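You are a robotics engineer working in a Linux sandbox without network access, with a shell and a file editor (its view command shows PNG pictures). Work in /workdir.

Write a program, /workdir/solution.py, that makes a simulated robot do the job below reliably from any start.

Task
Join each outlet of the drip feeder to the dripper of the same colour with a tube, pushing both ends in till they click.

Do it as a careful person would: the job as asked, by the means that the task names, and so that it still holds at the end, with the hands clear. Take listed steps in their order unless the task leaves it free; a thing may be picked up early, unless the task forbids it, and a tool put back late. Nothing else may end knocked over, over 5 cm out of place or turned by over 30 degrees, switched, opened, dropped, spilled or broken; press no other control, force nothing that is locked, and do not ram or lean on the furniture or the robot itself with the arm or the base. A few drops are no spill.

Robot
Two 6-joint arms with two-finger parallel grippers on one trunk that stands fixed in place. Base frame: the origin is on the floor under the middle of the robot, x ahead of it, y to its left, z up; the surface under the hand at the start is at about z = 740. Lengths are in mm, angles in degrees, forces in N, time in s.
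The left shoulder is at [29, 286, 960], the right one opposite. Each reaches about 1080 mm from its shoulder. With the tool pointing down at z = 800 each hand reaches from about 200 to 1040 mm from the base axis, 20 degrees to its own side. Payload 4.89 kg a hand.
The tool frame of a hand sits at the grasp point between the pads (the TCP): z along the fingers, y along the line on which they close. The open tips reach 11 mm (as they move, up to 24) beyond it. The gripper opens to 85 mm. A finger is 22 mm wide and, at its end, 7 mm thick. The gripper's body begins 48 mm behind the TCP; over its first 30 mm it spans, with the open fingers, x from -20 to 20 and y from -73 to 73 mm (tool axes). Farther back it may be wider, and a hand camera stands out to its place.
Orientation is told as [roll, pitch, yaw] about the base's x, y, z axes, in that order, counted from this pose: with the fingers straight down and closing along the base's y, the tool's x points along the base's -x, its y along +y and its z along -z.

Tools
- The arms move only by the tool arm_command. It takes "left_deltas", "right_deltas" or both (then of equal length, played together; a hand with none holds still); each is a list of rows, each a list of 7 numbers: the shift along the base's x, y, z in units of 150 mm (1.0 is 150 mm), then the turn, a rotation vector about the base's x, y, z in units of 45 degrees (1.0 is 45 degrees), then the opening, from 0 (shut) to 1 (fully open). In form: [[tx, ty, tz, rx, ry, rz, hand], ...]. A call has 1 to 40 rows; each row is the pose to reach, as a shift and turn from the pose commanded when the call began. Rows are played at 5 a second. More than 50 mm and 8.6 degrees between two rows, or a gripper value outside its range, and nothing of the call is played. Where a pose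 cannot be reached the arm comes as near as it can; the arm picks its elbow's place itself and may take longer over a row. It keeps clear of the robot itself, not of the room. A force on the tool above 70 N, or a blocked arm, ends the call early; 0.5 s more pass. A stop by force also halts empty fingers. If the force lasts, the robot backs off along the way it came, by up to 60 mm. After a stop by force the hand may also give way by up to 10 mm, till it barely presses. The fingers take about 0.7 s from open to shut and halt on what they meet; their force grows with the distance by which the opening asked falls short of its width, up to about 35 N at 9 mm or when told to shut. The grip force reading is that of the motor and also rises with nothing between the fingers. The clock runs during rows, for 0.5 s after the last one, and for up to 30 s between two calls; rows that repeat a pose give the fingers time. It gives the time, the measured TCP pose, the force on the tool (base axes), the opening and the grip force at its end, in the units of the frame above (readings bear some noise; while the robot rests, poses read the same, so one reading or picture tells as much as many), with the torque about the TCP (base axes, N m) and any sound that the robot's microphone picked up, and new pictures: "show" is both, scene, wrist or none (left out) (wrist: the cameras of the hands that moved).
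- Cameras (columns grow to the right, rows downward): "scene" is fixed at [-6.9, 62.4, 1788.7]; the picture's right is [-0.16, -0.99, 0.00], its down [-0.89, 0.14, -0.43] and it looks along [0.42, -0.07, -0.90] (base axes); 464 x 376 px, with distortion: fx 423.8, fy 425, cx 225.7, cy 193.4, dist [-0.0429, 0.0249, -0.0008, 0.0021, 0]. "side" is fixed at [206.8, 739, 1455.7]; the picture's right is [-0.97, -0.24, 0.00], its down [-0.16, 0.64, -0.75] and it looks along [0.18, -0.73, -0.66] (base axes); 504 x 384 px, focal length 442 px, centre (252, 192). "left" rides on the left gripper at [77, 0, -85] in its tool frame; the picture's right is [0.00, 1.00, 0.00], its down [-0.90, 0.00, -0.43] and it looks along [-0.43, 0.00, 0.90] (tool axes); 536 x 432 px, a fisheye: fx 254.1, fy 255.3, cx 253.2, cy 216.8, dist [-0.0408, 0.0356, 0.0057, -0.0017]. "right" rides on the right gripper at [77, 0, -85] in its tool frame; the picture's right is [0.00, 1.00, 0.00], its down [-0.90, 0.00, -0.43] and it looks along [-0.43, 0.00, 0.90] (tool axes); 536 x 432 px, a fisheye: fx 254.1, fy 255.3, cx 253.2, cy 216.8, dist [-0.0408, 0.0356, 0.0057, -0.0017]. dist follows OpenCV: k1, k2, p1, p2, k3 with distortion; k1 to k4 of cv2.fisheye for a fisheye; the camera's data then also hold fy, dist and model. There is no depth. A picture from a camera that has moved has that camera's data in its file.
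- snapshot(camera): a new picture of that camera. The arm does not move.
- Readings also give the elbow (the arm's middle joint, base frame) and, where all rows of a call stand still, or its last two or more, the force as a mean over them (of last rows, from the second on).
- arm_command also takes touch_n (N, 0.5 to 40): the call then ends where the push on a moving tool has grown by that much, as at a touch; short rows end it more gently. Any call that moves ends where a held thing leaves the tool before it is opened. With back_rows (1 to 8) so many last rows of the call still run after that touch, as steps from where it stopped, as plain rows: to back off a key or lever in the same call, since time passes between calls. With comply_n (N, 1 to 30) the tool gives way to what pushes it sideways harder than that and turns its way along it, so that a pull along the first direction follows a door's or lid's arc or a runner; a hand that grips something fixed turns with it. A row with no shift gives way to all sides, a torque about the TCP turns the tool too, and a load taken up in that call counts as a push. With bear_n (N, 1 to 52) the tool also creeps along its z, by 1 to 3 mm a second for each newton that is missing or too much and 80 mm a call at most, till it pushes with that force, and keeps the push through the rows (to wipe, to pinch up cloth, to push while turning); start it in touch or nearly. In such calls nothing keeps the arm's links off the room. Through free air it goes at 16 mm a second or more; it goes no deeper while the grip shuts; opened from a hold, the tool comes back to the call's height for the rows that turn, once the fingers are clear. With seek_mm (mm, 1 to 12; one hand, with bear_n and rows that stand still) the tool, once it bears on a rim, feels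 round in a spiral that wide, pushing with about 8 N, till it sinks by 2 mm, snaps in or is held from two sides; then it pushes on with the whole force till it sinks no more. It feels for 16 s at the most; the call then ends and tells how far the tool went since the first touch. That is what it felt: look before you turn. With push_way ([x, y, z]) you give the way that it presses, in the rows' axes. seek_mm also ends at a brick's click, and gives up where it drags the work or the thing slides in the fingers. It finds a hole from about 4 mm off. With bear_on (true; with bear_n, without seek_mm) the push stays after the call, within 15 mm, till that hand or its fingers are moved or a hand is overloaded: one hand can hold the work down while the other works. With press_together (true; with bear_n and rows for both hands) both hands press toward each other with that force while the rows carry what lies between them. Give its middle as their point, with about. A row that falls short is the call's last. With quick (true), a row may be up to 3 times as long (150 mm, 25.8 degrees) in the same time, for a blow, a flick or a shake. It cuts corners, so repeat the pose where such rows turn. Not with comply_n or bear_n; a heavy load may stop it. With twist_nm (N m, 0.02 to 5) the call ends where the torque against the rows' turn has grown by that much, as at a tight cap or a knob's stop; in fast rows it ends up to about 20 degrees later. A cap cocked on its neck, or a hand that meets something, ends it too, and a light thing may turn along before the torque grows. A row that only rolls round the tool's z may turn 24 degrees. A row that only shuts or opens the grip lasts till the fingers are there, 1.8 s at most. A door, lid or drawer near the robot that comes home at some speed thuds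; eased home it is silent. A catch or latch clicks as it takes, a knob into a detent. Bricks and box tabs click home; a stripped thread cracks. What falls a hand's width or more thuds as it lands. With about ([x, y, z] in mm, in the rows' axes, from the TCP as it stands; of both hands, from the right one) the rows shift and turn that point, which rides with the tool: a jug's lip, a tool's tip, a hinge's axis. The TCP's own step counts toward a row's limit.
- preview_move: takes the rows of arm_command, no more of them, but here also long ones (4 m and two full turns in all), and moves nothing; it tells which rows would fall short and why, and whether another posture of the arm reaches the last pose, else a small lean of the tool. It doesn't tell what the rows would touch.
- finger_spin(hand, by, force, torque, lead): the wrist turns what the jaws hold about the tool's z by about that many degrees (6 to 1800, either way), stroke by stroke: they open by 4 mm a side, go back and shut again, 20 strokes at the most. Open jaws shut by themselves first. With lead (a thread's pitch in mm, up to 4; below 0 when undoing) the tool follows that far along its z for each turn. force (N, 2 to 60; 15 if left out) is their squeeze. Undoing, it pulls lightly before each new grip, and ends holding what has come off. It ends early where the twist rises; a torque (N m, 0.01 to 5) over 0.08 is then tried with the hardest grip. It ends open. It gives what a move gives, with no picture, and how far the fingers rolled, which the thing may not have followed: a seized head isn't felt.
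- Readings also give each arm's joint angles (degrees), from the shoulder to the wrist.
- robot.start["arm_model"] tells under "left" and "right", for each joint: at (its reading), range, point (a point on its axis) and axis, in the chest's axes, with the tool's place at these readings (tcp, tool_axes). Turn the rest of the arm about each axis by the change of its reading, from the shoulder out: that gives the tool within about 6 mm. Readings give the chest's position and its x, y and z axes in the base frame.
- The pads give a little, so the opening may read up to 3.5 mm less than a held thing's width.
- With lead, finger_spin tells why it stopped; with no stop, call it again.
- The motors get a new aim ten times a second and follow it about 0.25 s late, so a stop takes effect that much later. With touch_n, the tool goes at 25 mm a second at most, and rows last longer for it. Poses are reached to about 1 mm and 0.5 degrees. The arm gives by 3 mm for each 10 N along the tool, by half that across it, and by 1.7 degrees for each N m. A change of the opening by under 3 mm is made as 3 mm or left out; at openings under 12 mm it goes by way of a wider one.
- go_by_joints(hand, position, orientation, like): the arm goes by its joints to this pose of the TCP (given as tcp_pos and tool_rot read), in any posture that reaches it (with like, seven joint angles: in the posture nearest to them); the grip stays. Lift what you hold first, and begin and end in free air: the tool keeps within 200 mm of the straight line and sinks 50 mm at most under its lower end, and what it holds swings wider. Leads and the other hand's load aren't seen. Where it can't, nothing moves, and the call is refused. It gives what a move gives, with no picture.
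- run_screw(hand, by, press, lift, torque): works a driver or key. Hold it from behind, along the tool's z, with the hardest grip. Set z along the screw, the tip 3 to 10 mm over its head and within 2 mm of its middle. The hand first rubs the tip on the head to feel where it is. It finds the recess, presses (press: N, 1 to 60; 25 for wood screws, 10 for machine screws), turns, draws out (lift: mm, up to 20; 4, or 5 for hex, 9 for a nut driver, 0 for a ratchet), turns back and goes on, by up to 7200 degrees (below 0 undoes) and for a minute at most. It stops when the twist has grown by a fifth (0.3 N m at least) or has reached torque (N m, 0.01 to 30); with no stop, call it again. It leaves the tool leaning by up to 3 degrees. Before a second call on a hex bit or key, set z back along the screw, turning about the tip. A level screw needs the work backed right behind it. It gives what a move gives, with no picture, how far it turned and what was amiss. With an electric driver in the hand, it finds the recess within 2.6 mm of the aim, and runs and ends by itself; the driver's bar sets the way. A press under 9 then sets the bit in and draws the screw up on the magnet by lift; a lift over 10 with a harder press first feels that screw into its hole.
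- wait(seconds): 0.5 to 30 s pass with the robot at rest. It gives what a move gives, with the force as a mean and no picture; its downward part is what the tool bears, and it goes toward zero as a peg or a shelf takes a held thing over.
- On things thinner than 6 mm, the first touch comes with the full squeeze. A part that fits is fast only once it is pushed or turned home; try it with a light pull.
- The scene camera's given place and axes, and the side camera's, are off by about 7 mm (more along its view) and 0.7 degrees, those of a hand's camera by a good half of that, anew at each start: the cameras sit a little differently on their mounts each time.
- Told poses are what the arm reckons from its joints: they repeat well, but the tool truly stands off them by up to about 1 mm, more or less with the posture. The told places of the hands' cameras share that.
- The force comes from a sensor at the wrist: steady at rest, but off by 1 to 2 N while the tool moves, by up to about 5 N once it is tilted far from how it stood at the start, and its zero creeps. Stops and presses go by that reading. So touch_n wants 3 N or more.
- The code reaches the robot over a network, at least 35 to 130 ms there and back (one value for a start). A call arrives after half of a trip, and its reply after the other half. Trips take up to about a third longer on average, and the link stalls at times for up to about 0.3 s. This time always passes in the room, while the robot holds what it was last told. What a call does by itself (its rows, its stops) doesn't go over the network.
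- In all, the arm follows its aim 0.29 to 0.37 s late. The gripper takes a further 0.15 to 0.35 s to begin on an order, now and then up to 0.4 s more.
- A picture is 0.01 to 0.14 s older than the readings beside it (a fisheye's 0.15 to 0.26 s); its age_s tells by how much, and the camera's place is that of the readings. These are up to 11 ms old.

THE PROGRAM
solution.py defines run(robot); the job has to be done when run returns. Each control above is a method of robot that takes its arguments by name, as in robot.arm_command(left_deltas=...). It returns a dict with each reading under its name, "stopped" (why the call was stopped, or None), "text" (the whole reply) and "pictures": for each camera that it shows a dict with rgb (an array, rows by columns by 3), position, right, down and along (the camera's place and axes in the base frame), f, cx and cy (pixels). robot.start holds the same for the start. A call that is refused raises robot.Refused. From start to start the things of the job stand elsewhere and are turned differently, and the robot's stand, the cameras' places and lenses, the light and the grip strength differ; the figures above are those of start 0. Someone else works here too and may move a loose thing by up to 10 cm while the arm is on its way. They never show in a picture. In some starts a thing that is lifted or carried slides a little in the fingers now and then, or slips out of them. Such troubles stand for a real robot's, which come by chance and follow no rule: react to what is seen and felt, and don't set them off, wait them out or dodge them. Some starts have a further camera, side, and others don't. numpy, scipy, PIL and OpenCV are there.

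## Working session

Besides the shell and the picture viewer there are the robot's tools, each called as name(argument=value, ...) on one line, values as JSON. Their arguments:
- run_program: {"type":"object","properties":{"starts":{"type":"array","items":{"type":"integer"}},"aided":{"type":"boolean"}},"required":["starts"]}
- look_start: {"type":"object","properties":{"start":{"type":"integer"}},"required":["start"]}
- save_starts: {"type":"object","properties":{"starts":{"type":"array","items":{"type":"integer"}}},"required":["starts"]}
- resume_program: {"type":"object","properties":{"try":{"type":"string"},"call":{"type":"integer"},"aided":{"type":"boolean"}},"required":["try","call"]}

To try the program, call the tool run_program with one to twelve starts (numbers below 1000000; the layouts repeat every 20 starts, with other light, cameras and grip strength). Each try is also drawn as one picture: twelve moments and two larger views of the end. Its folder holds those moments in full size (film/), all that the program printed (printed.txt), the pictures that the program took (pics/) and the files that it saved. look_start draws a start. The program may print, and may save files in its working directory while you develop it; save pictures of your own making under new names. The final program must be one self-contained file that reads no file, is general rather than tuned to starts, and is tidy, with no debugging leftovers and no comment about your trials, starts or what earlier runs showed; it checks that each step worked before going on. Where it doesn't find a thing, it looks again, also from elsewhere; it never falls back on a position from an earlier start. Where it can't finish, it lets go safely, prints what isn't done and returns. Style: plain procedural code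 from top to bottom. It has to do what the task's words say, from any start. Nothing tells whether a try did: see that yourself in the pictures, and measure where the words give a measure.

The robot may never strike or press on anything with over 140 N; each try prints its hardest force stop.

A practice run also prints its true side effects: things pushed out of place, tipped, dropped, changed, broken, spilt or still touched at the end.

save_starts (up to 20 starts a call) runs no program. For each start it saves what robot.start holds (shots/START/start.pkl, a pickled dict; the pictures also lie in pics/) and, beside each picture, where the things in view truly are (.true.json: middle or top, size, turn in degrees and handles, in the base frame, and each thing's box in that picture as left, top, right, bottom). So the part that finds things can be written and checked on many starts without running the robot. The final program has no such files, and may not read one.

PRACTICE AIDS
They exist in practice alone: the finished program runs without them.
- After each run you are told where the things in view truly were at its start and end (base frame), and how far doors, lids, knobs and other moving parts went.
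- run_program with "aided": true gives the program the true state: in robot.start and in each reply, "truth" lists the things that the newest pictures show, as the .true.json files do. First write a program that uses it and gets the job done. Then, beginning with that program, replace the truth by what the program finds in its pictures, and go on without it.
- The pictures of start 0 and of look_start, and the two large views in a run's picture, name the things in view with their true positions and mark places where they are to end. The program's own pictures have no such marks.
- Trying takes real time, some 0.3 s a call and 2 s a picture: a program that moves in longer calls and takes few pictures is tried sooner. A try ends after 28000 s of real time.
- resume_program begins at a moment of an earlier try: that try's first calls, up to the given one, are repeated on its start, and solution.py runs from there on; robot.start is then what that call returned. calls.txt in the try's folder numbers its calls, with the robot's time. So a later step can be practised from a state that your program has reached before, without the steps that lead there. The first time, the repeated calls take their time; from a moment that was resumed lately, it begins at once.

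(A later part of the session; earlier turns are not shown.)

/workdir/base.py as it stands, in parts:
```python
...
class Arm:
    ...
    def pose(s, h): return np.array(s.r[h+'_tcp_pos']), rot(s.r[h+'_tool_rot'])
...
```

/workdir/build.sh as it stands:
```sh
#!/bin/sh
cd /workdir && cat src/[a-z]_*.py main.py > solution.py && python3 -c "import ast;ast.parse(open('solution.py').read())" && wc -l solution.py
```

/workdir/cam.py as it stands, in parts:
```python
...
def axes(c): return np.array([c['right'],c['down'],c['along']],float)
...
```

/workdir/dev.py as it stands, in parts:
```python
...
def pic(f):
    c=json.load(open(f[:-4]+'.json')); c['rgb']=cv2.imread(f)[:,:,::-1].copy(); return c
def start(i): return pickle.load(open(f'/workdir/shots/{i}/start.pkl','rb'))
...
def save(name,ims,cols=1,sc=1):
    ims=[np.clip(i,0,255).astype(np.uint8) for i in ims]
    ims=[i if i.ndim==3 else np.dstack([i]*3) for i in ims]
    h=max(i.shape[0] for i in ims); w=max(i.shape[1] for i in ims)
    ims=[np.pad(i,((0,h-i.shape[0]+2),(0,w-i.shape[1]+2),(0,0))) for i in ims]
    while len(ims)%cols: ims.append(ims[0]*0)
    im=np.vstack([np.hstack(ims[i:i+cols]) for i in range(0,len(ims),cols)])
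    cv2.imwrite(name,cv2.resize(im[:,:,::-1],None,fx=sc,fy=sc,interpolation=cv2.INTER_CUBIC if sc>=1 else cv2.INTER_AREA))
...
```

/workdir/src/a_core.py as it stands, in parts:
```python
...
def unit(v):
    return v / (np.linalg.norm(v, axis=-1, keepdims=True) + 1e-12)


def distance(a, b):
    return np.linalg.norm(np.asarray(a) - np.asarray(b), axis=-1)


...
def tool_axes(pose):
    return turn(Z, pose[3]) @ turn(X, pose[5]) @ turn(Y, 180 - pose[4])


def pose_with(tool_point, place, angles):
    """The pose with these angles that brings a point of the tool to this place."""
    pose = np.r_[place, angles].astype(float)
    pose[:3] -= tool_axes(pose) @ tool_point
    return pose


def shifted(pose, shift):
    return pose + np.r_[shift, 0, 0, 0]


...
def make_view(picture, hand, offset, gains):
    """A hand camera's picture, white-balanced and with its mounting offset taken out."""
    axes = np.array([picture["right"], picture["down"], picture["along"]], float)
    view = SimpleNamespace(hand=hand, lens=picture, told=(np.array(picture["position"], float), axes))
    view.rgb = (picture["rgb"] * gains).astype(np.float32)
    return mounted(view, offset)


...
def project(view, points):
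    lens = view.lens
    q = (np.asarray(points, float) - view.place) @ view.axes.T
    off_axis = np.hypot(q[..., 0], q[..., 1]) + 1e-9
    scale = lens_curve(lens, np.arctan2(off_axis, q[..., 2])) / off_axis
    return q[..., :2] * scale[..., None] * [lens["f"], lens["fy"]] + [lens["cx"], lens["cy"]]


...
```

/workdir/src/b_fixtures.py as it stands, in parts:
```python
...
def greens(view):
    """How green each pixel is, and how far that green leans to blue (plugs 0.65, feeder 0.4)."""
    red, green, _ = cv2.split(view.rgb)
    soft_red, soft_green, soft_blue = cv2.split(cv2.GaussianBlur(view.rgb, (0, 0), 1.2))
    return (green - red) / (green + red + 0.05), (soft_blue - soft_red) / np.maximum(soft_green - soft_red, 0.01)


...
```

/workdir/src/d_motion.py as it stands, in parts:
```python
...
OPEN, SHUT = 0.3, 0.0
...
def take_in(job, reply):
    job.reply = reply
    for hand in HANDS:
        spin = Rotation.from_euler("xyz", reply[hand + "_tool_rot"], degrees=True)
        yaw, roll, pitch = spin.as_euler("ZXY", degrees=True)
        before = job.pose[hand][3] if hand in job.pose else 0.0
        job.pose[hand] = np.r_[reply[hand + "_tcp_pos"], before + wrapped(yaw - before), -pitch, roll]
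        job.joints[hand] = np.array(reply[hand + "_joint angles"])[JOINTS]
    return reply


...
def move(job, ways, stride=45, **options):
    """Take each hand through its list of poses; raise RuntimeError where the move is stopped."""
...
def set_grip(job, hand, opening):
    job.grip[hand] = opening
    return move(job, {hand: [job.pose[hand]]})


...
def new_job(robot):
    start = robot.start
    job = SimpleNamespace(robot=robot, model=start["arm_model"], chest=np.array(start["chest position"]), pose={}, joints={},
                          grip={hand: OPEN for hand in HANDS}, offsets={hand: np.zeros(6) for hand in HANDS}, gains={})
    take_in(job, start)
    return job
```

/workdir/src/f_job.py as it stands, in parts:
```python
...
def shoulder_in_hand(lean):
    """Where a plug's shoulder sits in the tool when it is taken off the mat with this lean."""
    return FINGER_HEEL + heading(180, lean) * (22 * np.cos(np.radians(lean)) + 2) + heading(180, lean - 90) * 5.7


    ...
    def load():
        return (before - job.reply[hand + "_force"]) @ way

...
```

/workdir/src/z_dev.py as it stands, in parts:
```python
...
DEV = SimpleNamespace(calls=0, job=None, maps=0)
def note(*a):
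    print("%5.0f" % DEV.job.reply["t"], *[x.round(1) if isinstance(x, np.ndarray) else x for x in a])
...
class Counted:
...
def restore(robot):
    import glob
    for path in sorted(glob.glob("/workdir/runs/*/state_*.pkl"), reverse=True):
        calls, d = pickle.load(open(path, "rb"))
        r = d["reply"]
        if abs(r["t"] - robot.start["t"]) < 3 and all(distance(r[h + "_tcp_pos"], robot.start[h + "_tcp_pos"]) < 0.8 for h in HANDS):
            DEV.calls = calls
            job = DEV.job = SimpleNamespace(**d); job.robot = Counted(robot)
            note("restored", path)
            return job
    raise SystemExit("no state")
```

View /workdir/v/maps.png

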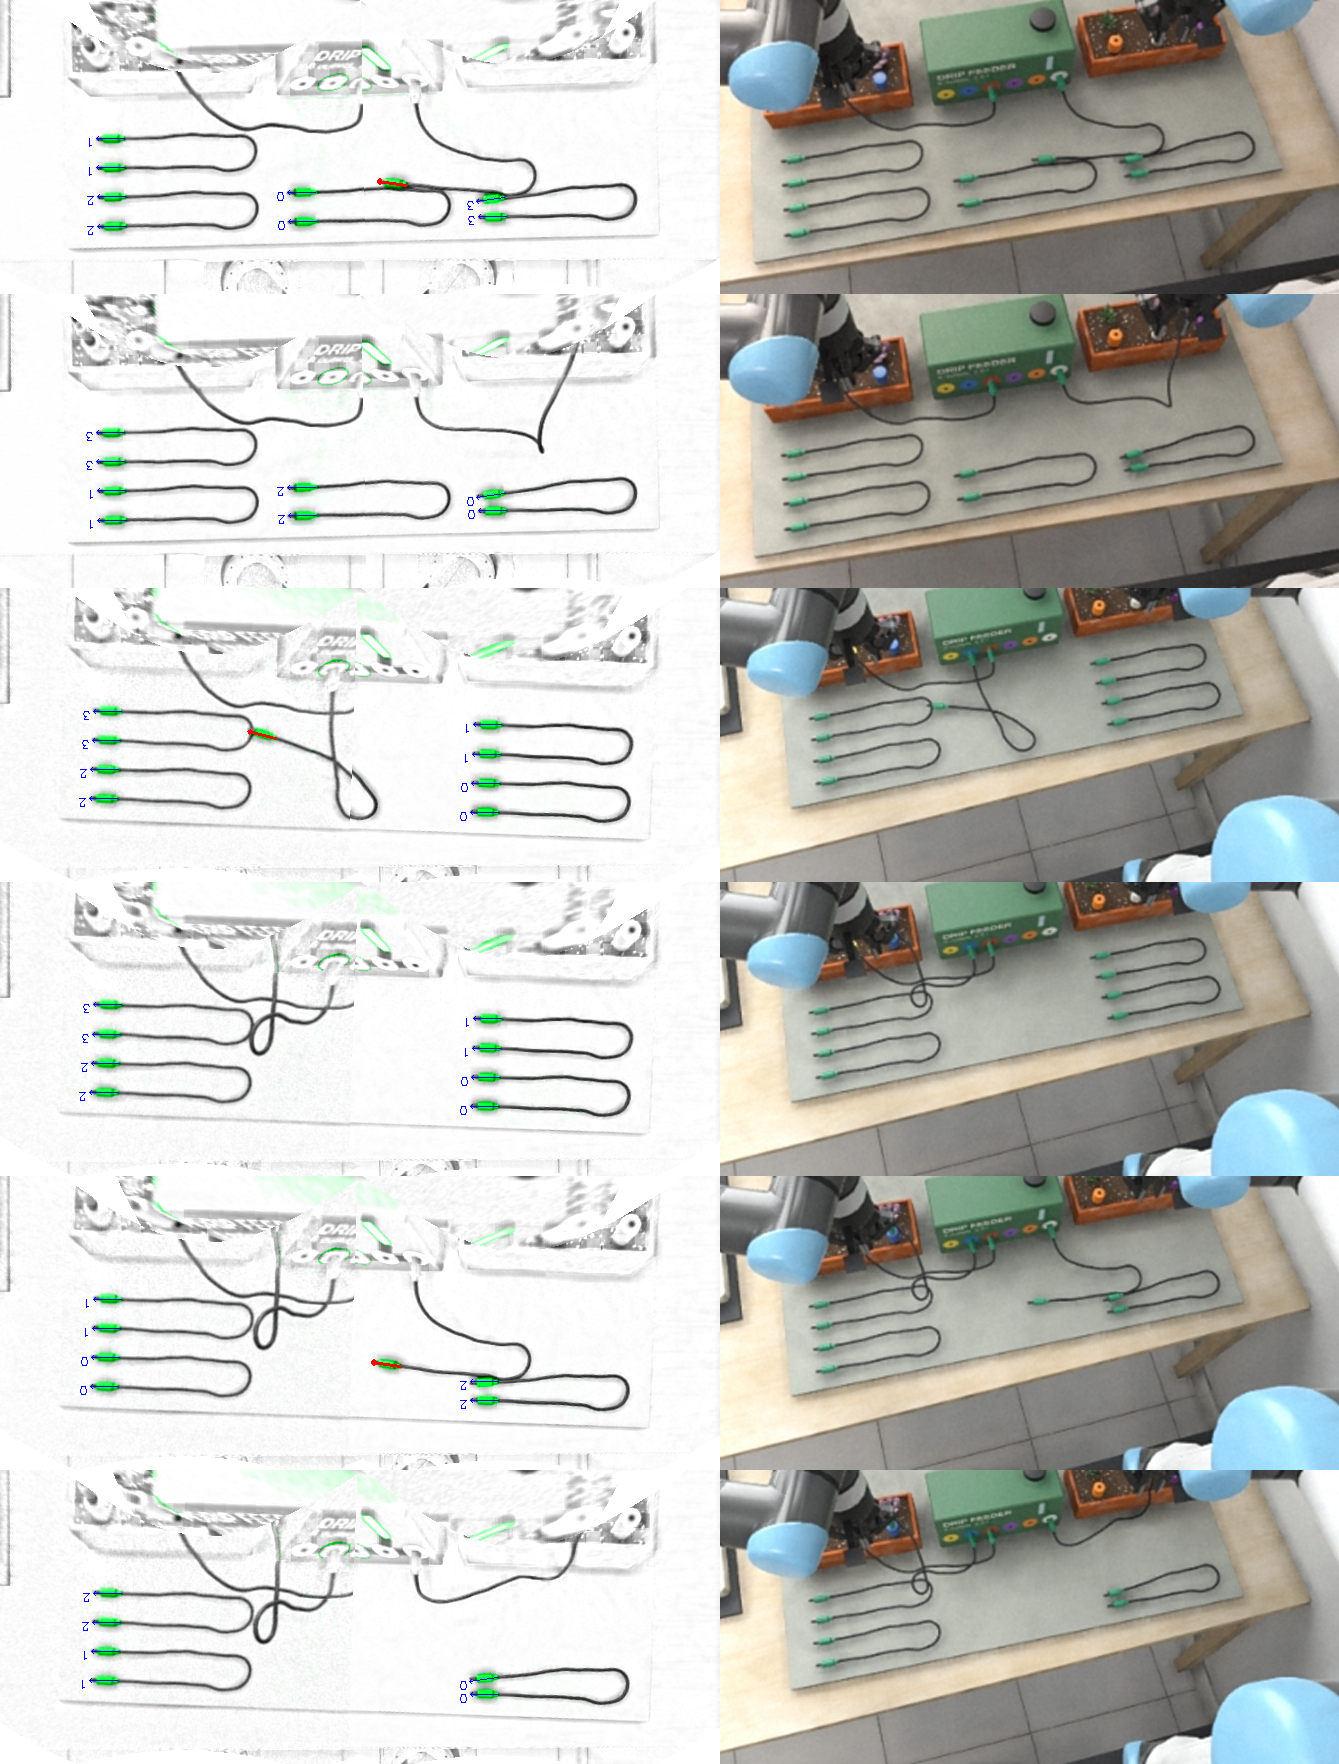

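```bash
cd /workdir && cat > w1.py <<'E'
from dev import *
import re
def held_pics(run):
    "pictures in which fingers hold a plug: (file, tool pose from camera)"
    out=[]
    for f in sorted(glob.glob(f'runs/{run}/pics/*_left.png')+glob.glob(f'runs/{run}/pics/*_right.png')):
        p=pic(f); im=p['rgb'].astype(float)
        c=im[235:275,int(p['cx'])-8:int(p['cx'])+8]
        s=im[235:275,int(p['cx'])-24:int(p['cx'])-16].mean()
        if ((c[...,1]-c[...,0])/(c[...,1]+c[...,0]+10)>0.2).mean()>0.3 and s<70: out.append(f)
    return out
if __name__=='__main__':
    ims=[]
    for run in ('009_start0','011_start0','012_start2'):
        for f in held_pics(run):
            p=pic(f); cx=int(p['cx']); im=p['rgb'][185:315,cx-32:cx+32].astype(float)
            im=255*(im/255)**0.7
            im=cv2.resize(im,None,fx=2.4,fy=2.4,interpolation=cv2.INTER_CUBIC).clip(0,255).astype(np.uint8)
            cv2.putText(im,run[1:3]+' '+f.split('/')[-1][:5],(2,14),0,.5,(255,0,0),1); ims.append(im)
    print(len(ims)); save('v/a.png',ims,9)
E
python3 w1.py
```

```text
7
```

View /workdir/v/a.png

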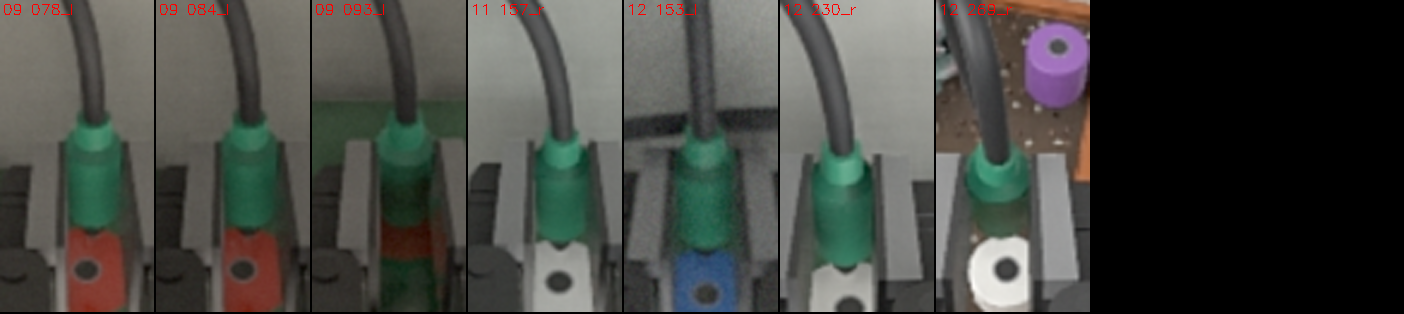

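```bash
cd /workdir && cat > main.py <<'E'
def things(name):
    th = DEV.truth; th = th["things"] if isinstance(th, dict) else th
    return [t for t in th if t["name"] == name]
def run(robot):
    job = DEV.job = new_job(Counted(robot)); DEV.truth = robot.start["truth"]
    hand = "left"
    ends = np.array([t["centre"] for t in things("tube end")])
    mid = ends[np.abs(ends[:, 1] - np.median(ends[:, 1])) < 60]
    c = mid[np.argsort(mid[:, 0])[1]]
    def nearest(c):
        job.robot.snapshot(camera=hand)
        return min(things("tube end"), key=lambda t: distance(t["centre"], c))
    def rel(tag):
        p = job.pose[hand]; t = nearest(p[:3] + tool_axes(p) @ [0, 0, 22])
        note(tag, (np.array(t["centre"]) - p[:3]) @ tool_axes(p), "tilt", t["tilt"], "yaw", t["yaw"], "w", job.reply[hand + "_width"])
    try:
        at = lambda c: pose_with(shoulder_in_hand(15), c + [0, 9, 0.5], [90, 15, 0])
        move(job, {hand: [shifted(at(c), 150 * Z), shifted(at(c), 70 * Z)]})
        c2 = np.array(nearest(c)["centre"])
        now = np.array([t["centre"] for t in things("tube end")])
        note("moved", c2 - c, "gone", [e.tolist() for e in ends if distance(now, e).min() > 3 and distance(e, c) < 200])
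        p = at(c2)
        move(job, {hand: [shifted(p, 30 * Z), p]}, 25)
        set_grip(job, hand, SHUT)
        rel("grip")
        for k, (s, a) in enumerate((([0, 0, 60], [90, 15, 0]), ([40, -120, 110], [20, 15, 0]), ([0, 100, 130], [70, -50, 0]), ([0, 0, 40], [90, 15, 0]))):
            move(job, {hand: [np.r_[p[:3] + s, a]]}, 30)
            rel("carry")
    except Exception as e:
        note(repr(e)[:200])
E
./build.sh
```

```text
1091 solution.py
```

run_program(starts=[1,3,4,5,6,8,9,11,12,14], aided=true)

```text
start 1: the program ran to its end; ended at 19 s after 13 calls; force stops 0; side effects: dr tube1 b is still touched; picture: runs/013_start1/film.png
truly, at the start (base frame, mm): drip tube middle [413.0, 166.0, 752.0]; tube end middle [400.0, 292.0, 755.0], turned 37.0 degrees; tube end middle [444.0, 289.0, 755.0], turned 28.0 degrees; drip tube middle [394.0, -119.0, 752.0]; tube end middle [381.0, 7.0, 755.0], turned 37.0 degrees; tube end middle [425.0, 4.0, 755.0], turned 28.0 degrees; drip tube middle [375.0, -403.0, 752.0]; tube end middle [362.0, -277.0, 755.0], turned 37.0 degrees; tube end middle [406.0, -280.0, 755.0], turned 28.0 degrees; drip tube middle [501.0, 160.0, 752.0]; tube end middle [487.0, 286.0, 755.0], turned 37.0 degrees; tube end middle [531.0, 283.0, 755.0], turned 28.0 degrees; drip tube middle [482.0, -124.0, 752.0]; tube end middle [469.0, 2.0, 755.0], turned 37.0 degrees; tube end middle [512.0, -1.0, 755.0], turned 28.0 degrees; drip tube middle [463.0, -409.0, 752.0]
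truly, at the end (base frame, mm): drip tube middle [413.0, 166.0, 752.0]; tube end middle [400.0, 292.0, 755.0], turned 31.0 degrees; tube end middle [444.0, 289.0, 755.0], turned 31.0 degrees; drip tube middle [393.0, -107.0, 763.0]; tube end middle [394.0, 26.0, 756.0], turned -8.0 degrees; tube end middle [425.0, 4.0, 796.0], turned 11.0 degrees; drip tube middle [375.0, -403.0, 752.0]; tube end middle [362.0, -277.0, 755.0], turned 37.0 degrees; tube end middle [406.0, -280.0, 755.0], turned 28.0 degrees; drip tube middle [501.0, 160.0, 752.0]; tube end middle [487.0, 286.0, 755.0], turned 37.0 degrees; tube end middle [531.0, 283.0, 755.0], turned 28.0 degrees; drip tube middle [482.0, -124.0, 752.0]; tube end middle [469.0, 2.0, 755.0], turned 37.0 degrees; tube end middle [512.0, -1.0, 755.0], turned 28.0 degrees; drip tube middle [463.0, -409.0, 752.0]
    4 moved [0. 0. 0.] gone []
    8 grip [-4.9  0.  21.5] tilt 90 yaw -8.0 w 12.8
    9 carry [-4.5 -0.5 22.5] tilt 90 yaw 8.0 w 12.8
   12 carry [-4.6 -0.1 22.2] tilt 90 yaw -81.0 w 12.8
   16 carry [-4.   0.2 22.5] tilt 25 yaw -109.0 w 12.8
   18 carry [-3.9 -0.6 21.7] tilt 90 yaw 11.0 w 12.8

start 3: the program ran to its end; ended at 17 s after 13 calls; force stops 0; side effects: dr tube1 b is still touched; picture: runs/013_start3/film.png
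truly, at the start (base frame, mm): drip tube middle [274.0, 190.0, 752.0]; tube end middle [253.0, 315.0, 755.0], turned 40.0 degrees; tube end middle [297.0, 314.0, 755.0], turned 32.0 degrees; drip tube middle [272.0, -95.0, 752.0]; tube end middle [251.0, 30.0, 755.0], turned 40.0 degrees; tube end middle [295.0, 29.0, 755.0], turned 32.0 degrees; drip tube middle [270.0, -380.0, 752.0]; tube end middle [249.0, -255.0, 755.0], turned 40.0 degrees; tube end middle [293.0, -256.0, 755.0], turned 32.0 degrees; drip tube middle [362.0, 189.0, 752.0]; tube end middle [341.0, 314.0, 755.0], turned 40.0 degrees; tube end middle [385.0, 314.0, 755.0], turned 32.0 degrees; drip tube middle [360.0, -96.0, 752.0]; tube end middle [339.0, 29.0, 755.0], turned 40.0 degrees; tube end middle [383.0, 29.0, 755.0], turned 32.0 degrees; drip tube middle [358.0, -381.0, 752.0]
truly, at the end (base frame, mm): drip tube middle [274.0, 190.0, 752.0]; tube end middle [253.0, 315.0, 755.0], turned 31.0 degrees; tube end middle [297.0, 314.0, 755.0], turned 37.0 degrees; drip tube middle [264.0, -82.0, 762.0]; tube end middle [260.0, 50.0, 756.0], turned -6.0 degrees; tube end middle [295.0, 30.0, 795.0], turned 28.0 degrees; drip tube middle [270.0, -380.0, 752.0]; tube end middle [249.0, -255.0, 755.0], turned 40.0 degrees; tube end middle [293.0, -256.0, 755.0], turned 32.0 degrees; drip tube middle [362.0, 189.0, 752.0]; tube end middle [341.0, 314.0, 755.0], turned 40.0 degrees; tube end middle [385.0, 314.0, 755.0], turned 32.0 degrees; drip tube middle [360.0, -96.0, 752.0]; tube end middle [339.0, 29.0, 755.0], turned 40.0 degrees; tube end middle [383.0, 29.0, 755.0], turned 32.0 degrees; drip tube middle [358.0, -381.0, 752.0]
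    4 moved [0. 0. 0.] gone []
    7 grip [-4.6 -0.4 21.9] tilt 90 yaw 12.0 w 12.9
    8 carry [-4.4 -0.  22.3] tilt 90 yaw 14.0 w 12.9
   11 carry [-4.8  0.1 22.1] tilt 90 yaw -60.0 w 12.9
   14 carry [-4.5  0.3 21.9] tilt 26 yaw -109.0 w 12.9
   17 carry [-4.5  0.5 22.7] tilt 90 yaw 28.0 w 12.9

start 4: the program ran to its end; ended at 17 s after 13 calls; force stops 0; side effects: dr tube1 b is still touched; picture: runs/013_start4/film.png
truly, at the start (base frame, mm): drip tube middle [299.0, 209.0, 752.0]; tube end middle [270.0, 332.0, 755.0], turned 44.0 degrees; tube end middle [314.0, 335.0, 755.0], turned 35.0 degrees; drip tube middle [316.0, -75.0, 752.0]; tube end middle [287.0, 48.0, 755.0], turned 44.0 degrees; tube end middle [331.0, 50.0, 755.0], turned 35.0 degrees; drip tube middle [332.0, -360.0, 752.0]; tube end middle [303.0, -237.0, 755.0], turned 44.0 degrees; tube end middle [347.0, -234.0, 755.0], turned 35.0 degrees; drip tube middle [387.0, 214.0, 752.0]; tube end middle [358.0, 337.0, 755.0], turned 44.0 degrees; tube end middle [402.0, 340.0, 755.0], turned 35.0 degrees; drip tube middle [403.0, -70.0, 752.0]; tube end middle [374.0, 53.0, 755.0], turned 44.0 degrees; tube end middle [418.0, 56.0, 755.0], turned 35.0 degrees; drip tube middle [420.0, -355.0, 752.0]
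truly, at the end (base frame, mm): drip tube middle [299.0, 209.0, 752.0]; tube end middle [270.0, 332.0, 755.0], turned 43.0 degrees; tube end middle [314.0, 335.0, 755.0], turned 31.0 degrees; drip tube middle [303.0, -63.0, 762.0]; tube end middle [303.0, 69.0, 756.0], turned -7.0 degrees; tube end middle [331.0, 50.0, 795.0], turned 12.0 degrees; drip tube middle [332.0, -360.0, 752.0]; tube end middle [303.0, -237.0, 755.0], turned 44.0 degrees; tube end middle [347.0, -234.0, 755.0], turned 35.0 degrees; drip tube middle [387.0, 214.0, 752.0]; tube end middle [358.0, 337.0, 755.0], turned 44.0 degrees; tube end middle [402.0, 340.0, 755.0], turned 35.0 degrees; drip tube middle [403.0, -70.0, 752.0]; tube end middle [374.0, 53.0, 755.0], turned 44.0 degrees; tube end middle [418.0, 56.0, 755.0], turned 35.0 degrees; drip tube middle [420.0, -355.0, 752.0]
    4 moved [0. 0. 0.] gone []
    7 grip [-5.3 -0.1 21.8] tilt 90 yaw 5.0 w 12.9
    8 carry [-4.5  0.5 22.1] tilt 90 yaw 7.0 w 12.9
   11 carry [-4.6 -0.1 22.4] tilt 90 yaw -62.0 w 12.9
   14 carry [-4.6 -0.4 22.4] tilt 25 yaw -108.0 w 12.9
   17 carry [-5.2  0.  22.9] tilt 90 yaw 12.0 w 12.9

start 5: the program ran to its end; ended at 17 s after 13 calls; force stops 0; side effects: dr tube1 b is still touched; picture: runs/013_start5/film.png
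truly, at the start (base frame, mm): drip tube middle [385.0, 174.0, 752.0]; tube end middle [355.0, 297.0, 755.0], turned 44.0 degrees; tube end middle [399.0, 300.0, 755.0], turned 36.0 degrees; drip tube middle [404.0, -111.0, 752.0]; tube end middle [374.0, 12.0, 755.0], turned 44.0 degrees; tube end middle [418.0, 15.0, 755.0], turned 36.0 degrees; drip tube middle [423.0, -395.0, 752.0]; tube end middle [393.0, -272.0, 755.0], turned 44.0 degrees; tube end middle [437.0, -269.0, 755.0], turned 36.0 degrees; drip tube middle [473.0, 179.0, 752.0]; tube end middle [443.0, 303.0, 755.0], turned 44.0 degrees; tube end middle [487.0, 305.0, 755.0], turned 36.0 degrees; drip tube middle [492.0, -105.0, 752.0]; tube end middle [462.0, 18.0, 755.0], turned 44.0 degrees; tube end middle [505.0, 21.0, 755.0], turned 36.0 degrees; drip tube middle [510.0, -389.0, 752.0]
truly, at the end (base frame, mm): drip tube middle [385.0, 174.0, 752.0]; tube end middle [355.0, 297.0, 755.0], turned 44.0 degrees; tube end middle [399.0, 300.0, 755.0], turned 32.0 degrees; drip tube middle [388.0, -97.0, 763.0]; tube end middle [390.0, 35.0, 756.0], turned -8.0 degrees; tube end middle [418.0, 16.0, 796.0], turned 177.0 degrees; drip tube middle [423.0, -395.0, 752.0]; tube end middle [393.0, -272.0, 755.0], turned 44.0 degrees; tube end middle [437.0, -269.0, 755.0], turned 36.0 degrees; drip tube middle [473.0, 179.0, 752.0]; tube end middle [443.0, 303.0, 755.0], turned 44.0 degrees; tube end middle [487.0, 305.0, 755.0], turned 36.0 degrees; drip tube middle [492.0, -105.0, 752.0]; tube end middle [462.0, 18.0, 755.0], turned 44.0 degrees; tube end middle [505.0, 21.0, 755.0], turned 36.0 degrees; drip tube middle [510.0, -389.0, 752.0]
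    4 moved [0. 0. 0.] gone []
    7 grip [-4.7  0.7 21.4] tilt 90 yaw 2.0 w 12.8
    8 carry [-4.1  0.3 22.1] tilt 90 yaw -10.0 w 12.8
   11 carry [-4.4 -0.3 21.3] tilt 91 yaw 70.0 w 12.8
   15 carry [-4.4  0.  21.7] tilt 26 yaw -112.0 w 12.8
   17 carry [-4.5 -0.5 21.7] tilt 90 yaw 177.0 w 12.8

start 6: the program ran to its end; ended at 18 s after 13 calls; force stops 0; side effects: dr tube1 b is still touched; picture: runs/013_start6/film.png
truly, at the start (base frame, mm): drip tube middle [386.0, 288.0, 752.0]; tube end middle [376.0, 414.0, 755.0], turned 35.0 degrees; tube end middle [420.0, 410.0, 755.0], turned 27.0 degrees; drip tube middle [358.0, 4.0, 752.0]; tube end middle [348.0, 130.0, 755.0], turned 35.0 degrees; tube end middle [392.0, 126.0, 755.0], turned 27.0 degrees; drip tube middle [330.0, -280.0, 752.0]; tube end middle [321.0, -153.0, 755.0], turned 35.0 degrees; tube end middle [364.0, -158.0, 755.0], turned 27.0 degrees; drip tube middle [473.0, 279.0, 752.0]; tube end middle [464.0, 405.0, 755.0], turned 35.0 degrees; tube end middle [507.0, 401.0, 755.0], turned 27.0 degrees; drip tube middle [445.0, -5.0, 752.0]; tube end middle [436.0, 122.0, 755.0], turned 35.0 degrees; tube end middle [480.0, 117.0, 755.0], turned 27.0 degrees; drip tube middle [418.0, -288.0, 752.0]
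truly, at the end (base frame, mm): drip tube middle [386.0, 288.0, 752.0]; tube end middle [376.0, 414.0, 755.0], turned 27.0 degrees; tube end middle [420.0, 410.0, 755.0], turned 32.0 degrees; drip tube middle [360.0, 16.0, 762.0]; tube end middle [361.0, 149.0, 756.0], turned -8.0 degrees; tube end middle [393.0, 127.0, 796.0], turned 86.0 degrees; drip tube middle [330.0, -280.0, 752.0]; tube end middle [321.0, -153.0, 755.0], turned 35.0 degrees; tube end middle [364.0, -158.0, 755.0], turned 27.0 degrees; drip tube middle [473.0, 279.0, 752.0]; tube end middle [464.0, 405.0, 755.0], turned 35.0 degrees; tube end middle [507.0, 401.0, 755.0], turned 27.0 degrees; drip tube middle [445.0, -5.0, 752.0]; tube end middle [436.0, 122.0, 755.0], turned 35.0 degrees; tube end middle [480.0, 117.0, 755.0], turned 27.0 degrees; drip tube middle [418.0, -288.0, 752.0]
    4 moved [0. 0. 0.] gone []
    7 grip [-4.2 -0.1 22.7] tilt 90 yaw 150.0 w 12.9
    9 carry [-4.4 -0.1 21.7] tilt 90 yaw 59.0 w 12.9
   12 carry [-5.2  0.5 22.5] tilt 90 yaw -10.0 w 12.9
   15 carry [-4.8  0.4 22.2] tilt 26 yaw -110.0 w 12.9
   18 carry [-4.8 -0.3 22.3] tilt 90 yaw 86.0 w 12.9

start 8: the program ran to its end; ended at 18 s after 13 calls; force stops 0; side effects: dr tube1 b is still touched; picture: runs/013_start8/film.png
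truly, at the start (base frame, mm): drip tube middle [316.0, 251.0, 752.0]; tube end middle [302.0, 377.0, 755.0], turned 37.0 degrees; tube end middle [346.0, 374.0, 755.0], turned 29.0 degrees; drip tube middle [299.0, -34.0, 752.0]; tube end middle [285.0, 92.0, 755.0], turned 37.0 degrees; tube end middle [329.0, 89.0, 755.0], turned 29.0 degrees; drip tube middle [281.0, -318.0, 752.0]; tube end middle [267.0, -192.0, 755.0], turned 37.0 degrees; tube end middle [311.0, -195.0, 755.0], turned 29.0 degrees; drip tube middle [404.0, 245.0, 752.0]; tube end middle [390.0, 371.0, 755.0], turned 37.0 degrees; tube end middle [434.0, 368.0, 755.0], turned 29.0 degrees; drip tube middle [387.0, -39.0, 752.0]; tube end middle [373.0, 87.0, 755.0], turned 37.0 degrees; tube end middle [416.0, 84.0, 755.0], turned 29.0 degrees; drip tube middle [369.0, -324.0, 752.0]
truly, at the end (base frame, mm): drip tube middle [316.0, 251.0, 752.0]; tube end middle [302.0, 377.0, 755.0], turned 35.0 degrees; tube end middle [346.0, 374.0, 755.0], turned 25.0 degrees; drip tube middle [298.0, -22.0, 763.0]; tube end middle [300.0, 110.0, 756.0], turned -8.0 degrees; tube end middle [329.0, 90.0, 796.0], turned 12.0 degrees; drip tube middle [281.0, -318.0, 752.0]; tube end middle [267.0, -192.0, 755.0], turned 37.0 degrees; tube end middle [311.0, -195.0, 755.0], turned 29.0 degrees; drip tube middle [404.0, 245.0, 752.0]; tube end middle [390.0, 371.0, 755.0], turned 37.0 degrees; tube end middle [434.0, 368.0, 755.0], turned 29.0 degrees; drip tube middle [387.0, -39.0, 752.0]; tube end middle [373.0, 87.0, 755.0], turned 37.0 degrees; tube end middle [416.0, 84.0, 755.0], turned 29.0 degrees; drip tube middle [369.0, -324.0, 752.0]
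    4 moved [0. 0. 0.] gone []
    7 grip [-4.9 -0.5 22.4] tilt 90 yaw -1.0 w 12.7
    8 carry [-4.5  0.5 22.2] tilt 90 yaw -16.0 w 12.7
   11 carry [-5.3  0.7 21.8] tilt 90 yaw -99.0 w 12.7
   15 carry [-5.1 -0.2 21.9] tilt 25 yaw -109.0 w 12.7
   17 carry [-5.1  0.2 22.2] tilt 90 yaw 13.0 w 12.7

start 9: the program ran to its end; ended at 17 s after 13 calls; force stops 0; side effects: dr tube1 b is still touched; picture: runs/013_start9/film.png
truly, at the start (base frame, mm): drip tube middle [320.0, 210.0, 752.0]; tube end middle [302.0, 335.0, 755.0], turned 39.0 degrees; tube end middle [346.0, 334.0, 755.0], turned 30.0 degrees; drip tube middle [311.0, -75.0, 752.0]; tube end middle [293.0, 50.0, 755.0], turned 39.0 degrees; tube end middle [337.0, 49.0, 755.0], turned 30.0 degrees; drip tube middle [301.0, -360.0, 752.0]; tube end middle [283.0, -235.0, 755.0], turned 39.0 degrees; tube end middle [327.0, -236.0, 755.0], turned 30.0 degrees; drip tube middle [408.0, 207.0, 752.0]; tube end middle [390.0, 332.0, 755.0], turned 39.0 degrees; tube end middle [434.0, 331.0, 755.0], turned 30.0 degrees; drip tube middle [398.0, -78.0, 752.0]; tube end middle [381.0, 47.0, 755.0], turned 39.0 degrees; tube end middle [425.0, 46.0, 755.0], turned 30.0 degrees; drip tube middle [389.0, -363.0, 752.0]
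truly, at the end (base frame, mm): drip tube middle [320.0, 210.0, 752.0]; tube end middle [302.0, 335.0, 755.0], turned 35.0 degrees; tube end middle [346.0, 334.0, 755.0], turned 30.0 degrees; drip tube middle [306.0, -63.0, 763.0]; tube end middle [308.0, 69.0, 756.0], turned -8.0 degrees; tube end middle [337.0, 49.0, 796.0], turned 31.0 degrees; drip tube middle [301.0, -360.0, 752.0]; tube end middle [283.0, -235.0, 755.0], turned 39.0 degrees; tube end middle [327.0, -236.0, 755.0], turned 30.0 degrees; drip tube middle [408.0, 207.0, 752.0]; tube end middle [390.0, 332.0, 755.0], turned 39.0 degrees; tube end middle [434.0, 331.0, 755.0], turned 30.0 degrees; drip tube middle [398.0, -78.0, 752.0]; tube end middle [381.0, 47.0, 755.0], turned 39.0 degrees; tube end middle [425.0, 46.0, 755.0], turned 30.0 degrees; drip tube middle [389.0, -363.0, 752.0]
    4 moved [0. 0. 0.] gone []
    7 grip [-4.2 -0.2 22.7] tilt 90 yaw 1.0 w 12.9
    8 carry [-4.7 -0.  22.4] tilt 90 yaw 3.0 w 12.9
   11 carry [-3.7  0.1 22. ] tilt 90 yaw -65.0 w 12.9
   14 carry [-4.2 -0.2 22.1] tilt 25 yaw -109.0 w 12.9
   17 carry [-4.7 -0.  22.5] tilt 90 yaw 31.0 w 12.9

start 11: the program ran to its end; ended at 17 s after 13 calls; force stops 0; side effects: dr tube1 b is still touched; picture: runs/013_start11/film.png
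truly, at the start (base frame, mm): drip tube middle [380.0, 207.0, 752.0]; tube end middle [366.0, 333.0, 755.0], turned 37.0 degrees; tube end middle [410.0, 331.0, 755.0], turned 29.0 degrees; drip tube middle [363.0, -77.0, 752.0]; tube end middle [348.0, 49.0, 755.0], turned 37.0 degrees; tube end middle [392.0, 46.0, 755.0], turned 29.0 degrees; drip tube middle [345.0, -362.0, 752.0]; tube end middle [331.0, -236.0, 755.0], turned 37.0 degrees; tube end middle [375.0, -238.0, 755.0], turned 29.0 degrees; drip tube middle [468.0, 202.0, 752.0]; tube end middle [454.0, 328.0, 755.0], turned 37.0 degrees; tube end middle [497.0, 325.0, 755.0], turned 29.0 degrees; drip tube middle [450.0, -82.0, 752.0]; tube end middle [436.0, 43.0, 755.0], turned 37.0 degrees; tube end middle [480.0, 41.0, 755.0], turned 29.0 degrees; drip tube middle [433.0, -367.0, 752.0]
truly, at the end (base frame, mm): drip tube middle [380.0, 207.0, 752.0]; tube end middle [366.0, 333.0, 755.0], turned 32.0 degrees; tube end middle [410.0, 331.0, 755.0], turned 31.0 degrees; drip tube middle [361.0, -64.0, 763.0]; tube end middle [363.0, 67.0, 756.0], turned -8.0 degrees; tube end middle [392.0, 47.0, 795.0], turned -166.0 degrees; drip tube middle [345.0, -362.0, 752.0]; tube end middle [331.0, -236.0, 755.0], turned 37.0 degrees; tube end middle [375.0, -238.0, 755.0], turned 29.0 degrees; drip tube middle [468.0, 202.0, 752.0]; tube end middle [454.0, 328.0, 755.0], turned 37.0 degrees; tube end middle [497.0, 325.0, 755.0], turned 29.0 degrees; drip tube middle [450.0, -82.0, 752.0]; tube end middle [436.0, 43.0, 755.0], turned 37.0 degrees; tube end middle [480.0, 41.0, 755.0], turned 29.0 degrees; drip tube middle [433.0, -367.0, 752.0]
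    4 moved [0. 0. 0.] gone []
    7 grip [-4.6 -0.5 21.5] tilt 90 yaw -27.0 w 12.8
    8 carry [-5.   0.2 22.2] tilt 90 yaw -160.0 w 12.8
   11 carry [-4.7  0.3 21.8] tilt 90 yaw 159.0 w 13.2
   14 carry [-5.4 -0.3 22.2] tilt 25 yaw -110.0 w 12.8
   17 carry [-4.5 -0.5 22.4] tilt 90 yaw -165.0 w 12.8

start 12: the program ran to its end; ended at 17 s after 13 calls; force stops 0; side effects: dr tube1 b is still touched; picture: runs/013_start12/film.png
truly, at the start (base frame, mm): drip tube middle [332.0, 198.0, 752.0]; tube end middle [313.0, 324.0, 755.0], turned 39.0 degrees; tube end middle [357.0, 322.0, 755.0], turned 31.0 degrees; drip tube middle [324.0, -87.0, 752.0]; tube end middle [306.0, 39.0, 755.0], turned 39.0 degrees; tube end middle [350.0, 38.0, 755.0], turned 31.0 degrees; drip tube middle [316.0, -371.0, 752.0]; tube end middle [298.0, -246.0, 755.0], turned 39.0 degrees; tube end middle [342.0, -247.0, 755.0], turned 31.0 degrees; drip tube middle [420.0, 196.0, 752.0]; tube end middle [401.0, 321.0, 755.0], turned 39.0 degrees; tube end middle [445.0, 320.0, 755.0], turned 31.0 degrees; drip tube middle [412.0, -89.0, 752.0]; tube end middle [393.0, 36.0, 755.0], turned 39.0 degrees; tube end middle [437.0, 35.0, 755.0], turned 31.0 degrees; drip tube middle [404.0, -374.0, 752.0]
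truly, at the end (base frame, mm): drip tube middle [332.0, 199.0, 752.0]; tube end middle [313.0, 324.0, 755.0], turned 33.0 degrees; tube end middle [357.0, 323.0, 755.0], turned 31.0 degrees; drip tube middle [321.0, -75.0, 763.0]; tube end middle [320.0, 57.0, 756.0], turned -7.0 degrees; tube end middle [350.0, 37.0, 795.0], turned 4.0 degrees; drip tube middle [316.0, -371.0, 752.0]; tube end middle [298.0, -246.0, 755.0], turned 39.0 degrees; tube end middle [342.0, -247.0, 755.0], turned 31.0 degrees; drip tube middle [420.0, 196.0, 752.0]; tube end middle [401.0, 321.0, 755.0], turned 39.0 degrees; tube end middle [445.0, 320.0, 755.0], turned 31.0 degrees; drip tube middle [412.0, -89.0, 752.0]; tube end middle [393.0, 36.0, 755.0], turned 39.0 degrees; tube end middle [437.0, 35.0, 755.0], turned 31.0 degrees; drip tube middle [404.0, -374.0, 752.0]
    4 moved [0. 0. 0.] gone []
    7 grip [-3.8 -0.7 21.8] tilt 90 yaw -6.0 w 13.3
    8 carry [-3.3  0.3 22.6] tilt 90 yaw -4.0 w 13.3
   11 carry [-3.8 -0.  22.2] tilt 90 yaw -66.0 w 13.3
   14 carry [-3.1 -0.5 22.5] tilt 25 yaw -108.0 w 13.3
   16 carry [-3.2  0.3 22.5] tilt 90 yaw 4.0 w 12.7

start 14: the program ran to its end; ended at 17 s after 13 calls; force stops 0; side effects: dr tube1 b is still touched; picture: runs/013_start14/film.png
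truly, at the start (base frame, mm): drip tube middle [303.0, 178.0, 752.0]; tube end middle [279.0, 303.0, 755.0], turned 42.0 degrees; tube end middle [323.0, 303.0, 755.0], turned 33.0 degrees; drip tube middle [308.0, -107.0, 752.0]; tube end middle [284.0, 18.0, 755.0], turned 42.0 degrees; tube end middle [328.0, 18.0, 755.0], turned 33.0 degrees; drip tube middle [314.0, -392.0, 752.0]; tube end middle [289.0, -267.0, 755.0], turned 42.0 degrees; tube end middle [333.0, -266.0, 755.0], turned 33.0 degrees; drip tube middle [391.0, 180.0, 752.0]; tube end middle [367.0, 304.0, 755.0], turned 42.0 degrees; tube end middle [411.0, 305.0, 755.0], turned 33.0 degrees; drip tube middle [396.0, -105.0, 752.0]; tube end middle [372.0, 19.0, 755.0], turned 42.0 degrees; tube end middle [416.0, 20.0, 755.0], turned 33.0 degrees; drip tube middle [401.0, -390.0, 752.0]
truly, at the end (base frame, mm): drip tube middle [303.0, 178.0, 752.0]; tube end middle [279.0, 303.0, 755.0], turned 40.0 degrees; tube end middle [323.0, 303.0, 755.0], turned 30.0 degrees; drip tube middle [299.0, -94.0, 762.0]; tube end middle [300.0, 38.0, 756.0], turned -7.0 degrees; tube end middle [328.0, 18.0, 795.0], turned 32.0 degrees; drip tube middle [314.0, -392.0, 752.0]; tube end middle [289.0, -267.0, 755.0], turned 42.0 degrees; tube end middle [333.0, -266.0, 755.0], turned 33.0 degrees; drip tube middle [391.0, 180.0, 752.0]; tube end middle [367.0, 304.0, 755.0], turned 42.0 degrees; tube end middle [411.0, 305.0, 755.0], turned 33.0 degrees; drip tube middle [396.0, -105.0, 752.0]; tube end middle [372.0, 19.0, 755.0], turned 42.0 degrees; tube end middle [416.0, 20.0, 755.0], turned 33.0 degrees; drip tube middle [401.0, -390.0, 752.0]
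    4 moved [0. 0. 0.] gone []
    7 grip [-4.3  0.3 21.2] tilt 90 yaw 17.0 w 13.2
    8 carry [-5.1  0.  21.8] tilt 90 yaw 20.0 w 13.2
   11 carry [-5.1  0.3 22.6] tilt 90 yaw -30.0 w 13.2
   14 carry [-4.7  0.5 22.1] tilt 26 yaw -110.0 w 12.7
   17 carry [-4.4 -0.5 22.3] tilt 90 yaw 31.0 w 12.7
```

```bash
cd /workdir && cat > w2.py <<'E'
from dev import *
CAM_AXES=np.array([[0,1,0],[-0.9,0,-0.43],[-0.43,0,0.9]]); CAM_AXES=unit(CAM_AXES)
def jobof(run):
    return SimpleNamespace(**pickle.load(open(sorted(glob.glob(f'runs/{run}/state_*.pkl'))[0],'rb'))[1])
def own_view(job,f):
    hand=f.split('_')[-1][:-4]
    v=make_view(pic(f),hand,job.offsets[hand],job.gains[hand])
    # tool pose from the told camera
    r0=job.reply
    p0=start(0)['pictures'][hand]; s0=start(0)
    A=Rotation.from_euler('xyz',s0[hand+'_tool_rot'],degrees=True).as_matrix()@np.diag([-1,1,-1])
    ax=np.array([p0['right'],p0['down'],p0['along']])@A; pl=(np.array(p0['position'])-s0[hand+'_tcp_pos'])@A
    T=np.linalg.solve(v.told[1],ax)  # base<-tool
    tcp=v.told[0]-T@pl
    return SimpleNamespace(lens=v.lens,rgb=v.rgb,place=(v.place-tcp)@T,axes=v.axes@T,T=T,tcp=tcp,full=v)
def heldpics(run):
    job=jobof(run); out=[]
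    for f in sorted(glob.glob(f'runs/{run}/pics/*_left.png')+glob.glob(f'runs/{run}/pics/*_right.png')):
        o=own_view(job,f)
        u,v=project(o,[-2,0,24]).astype(int)
        a=greens(o)[0][v-12:v+6,u-5:u+6]
        if np.median(a)>0.15 and o.tcp[2]<900 and o.tcp[2]>790: out.append((f,o))
    return out
if __name__=='__main__':
    ims=[]
    for run in ('009_start0','009_start2','010_start0','012_start2'):
        for f,o in heldpics(run):
            tilt=np.degrees(np.arccos(-o.T[2,2]))
            if tilt<45 and len(ims)%3: continue
            u,v=project(o,[-2,0,24]).astype(int)
            s=np.s_[v-40:v+55,u-22:u+22]
            r,g,b=cv2.split(cv2.GaussianBlur(o.rgb,(0,0),0.7))
            a=(g-r)/(g+r+.05); c=(g-b)/(g+b+.05)
            im=np.hstack([255*np.clip(o.rgb[s],0,1)**.7,np.dstack([128+400*a[s]]*3),np.dstack([128+600*c[s]]*3)])
            im=cv2.resize(im,None,fx=2.6,fy=2.6,interpolation=cv2.INTER_NEAREST).clip(0,255).astype(np.uint8)
            cv2.putText(im,run[1:3]+' '+f.split('/')[-1][:5],(2,14),0,.5,(255,0,0),1); ims.append(im)
    print(len(ims)); save('v/a.png',ims[:16],4)
E
python3 w2.py
```

```text
2
```

View /workdir/v/a.png

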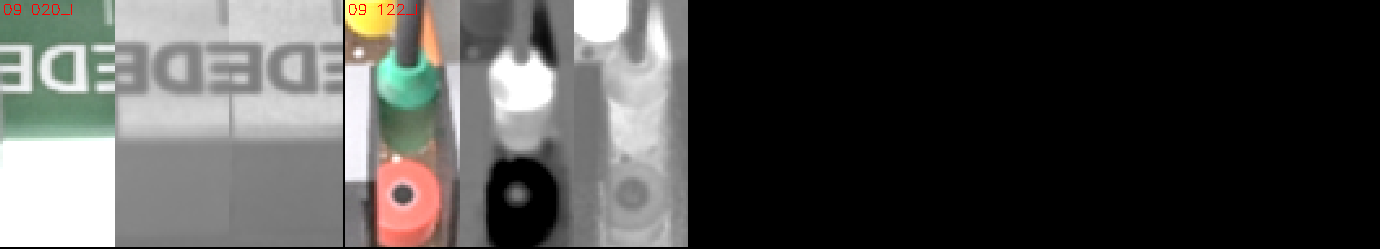

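```bash
cd /workdir && sed -i 's/if tilt<45 and len(ims)%3: continue/if tilt<45 and o.tcp[2]>830: continue/; s/ims\[:16\],4/ims[:24],5/; s/fx=2.6,fy=2.6/fx=2.1,fy=2.1/' w2.py && python3 w2.py
```

```text
24
```

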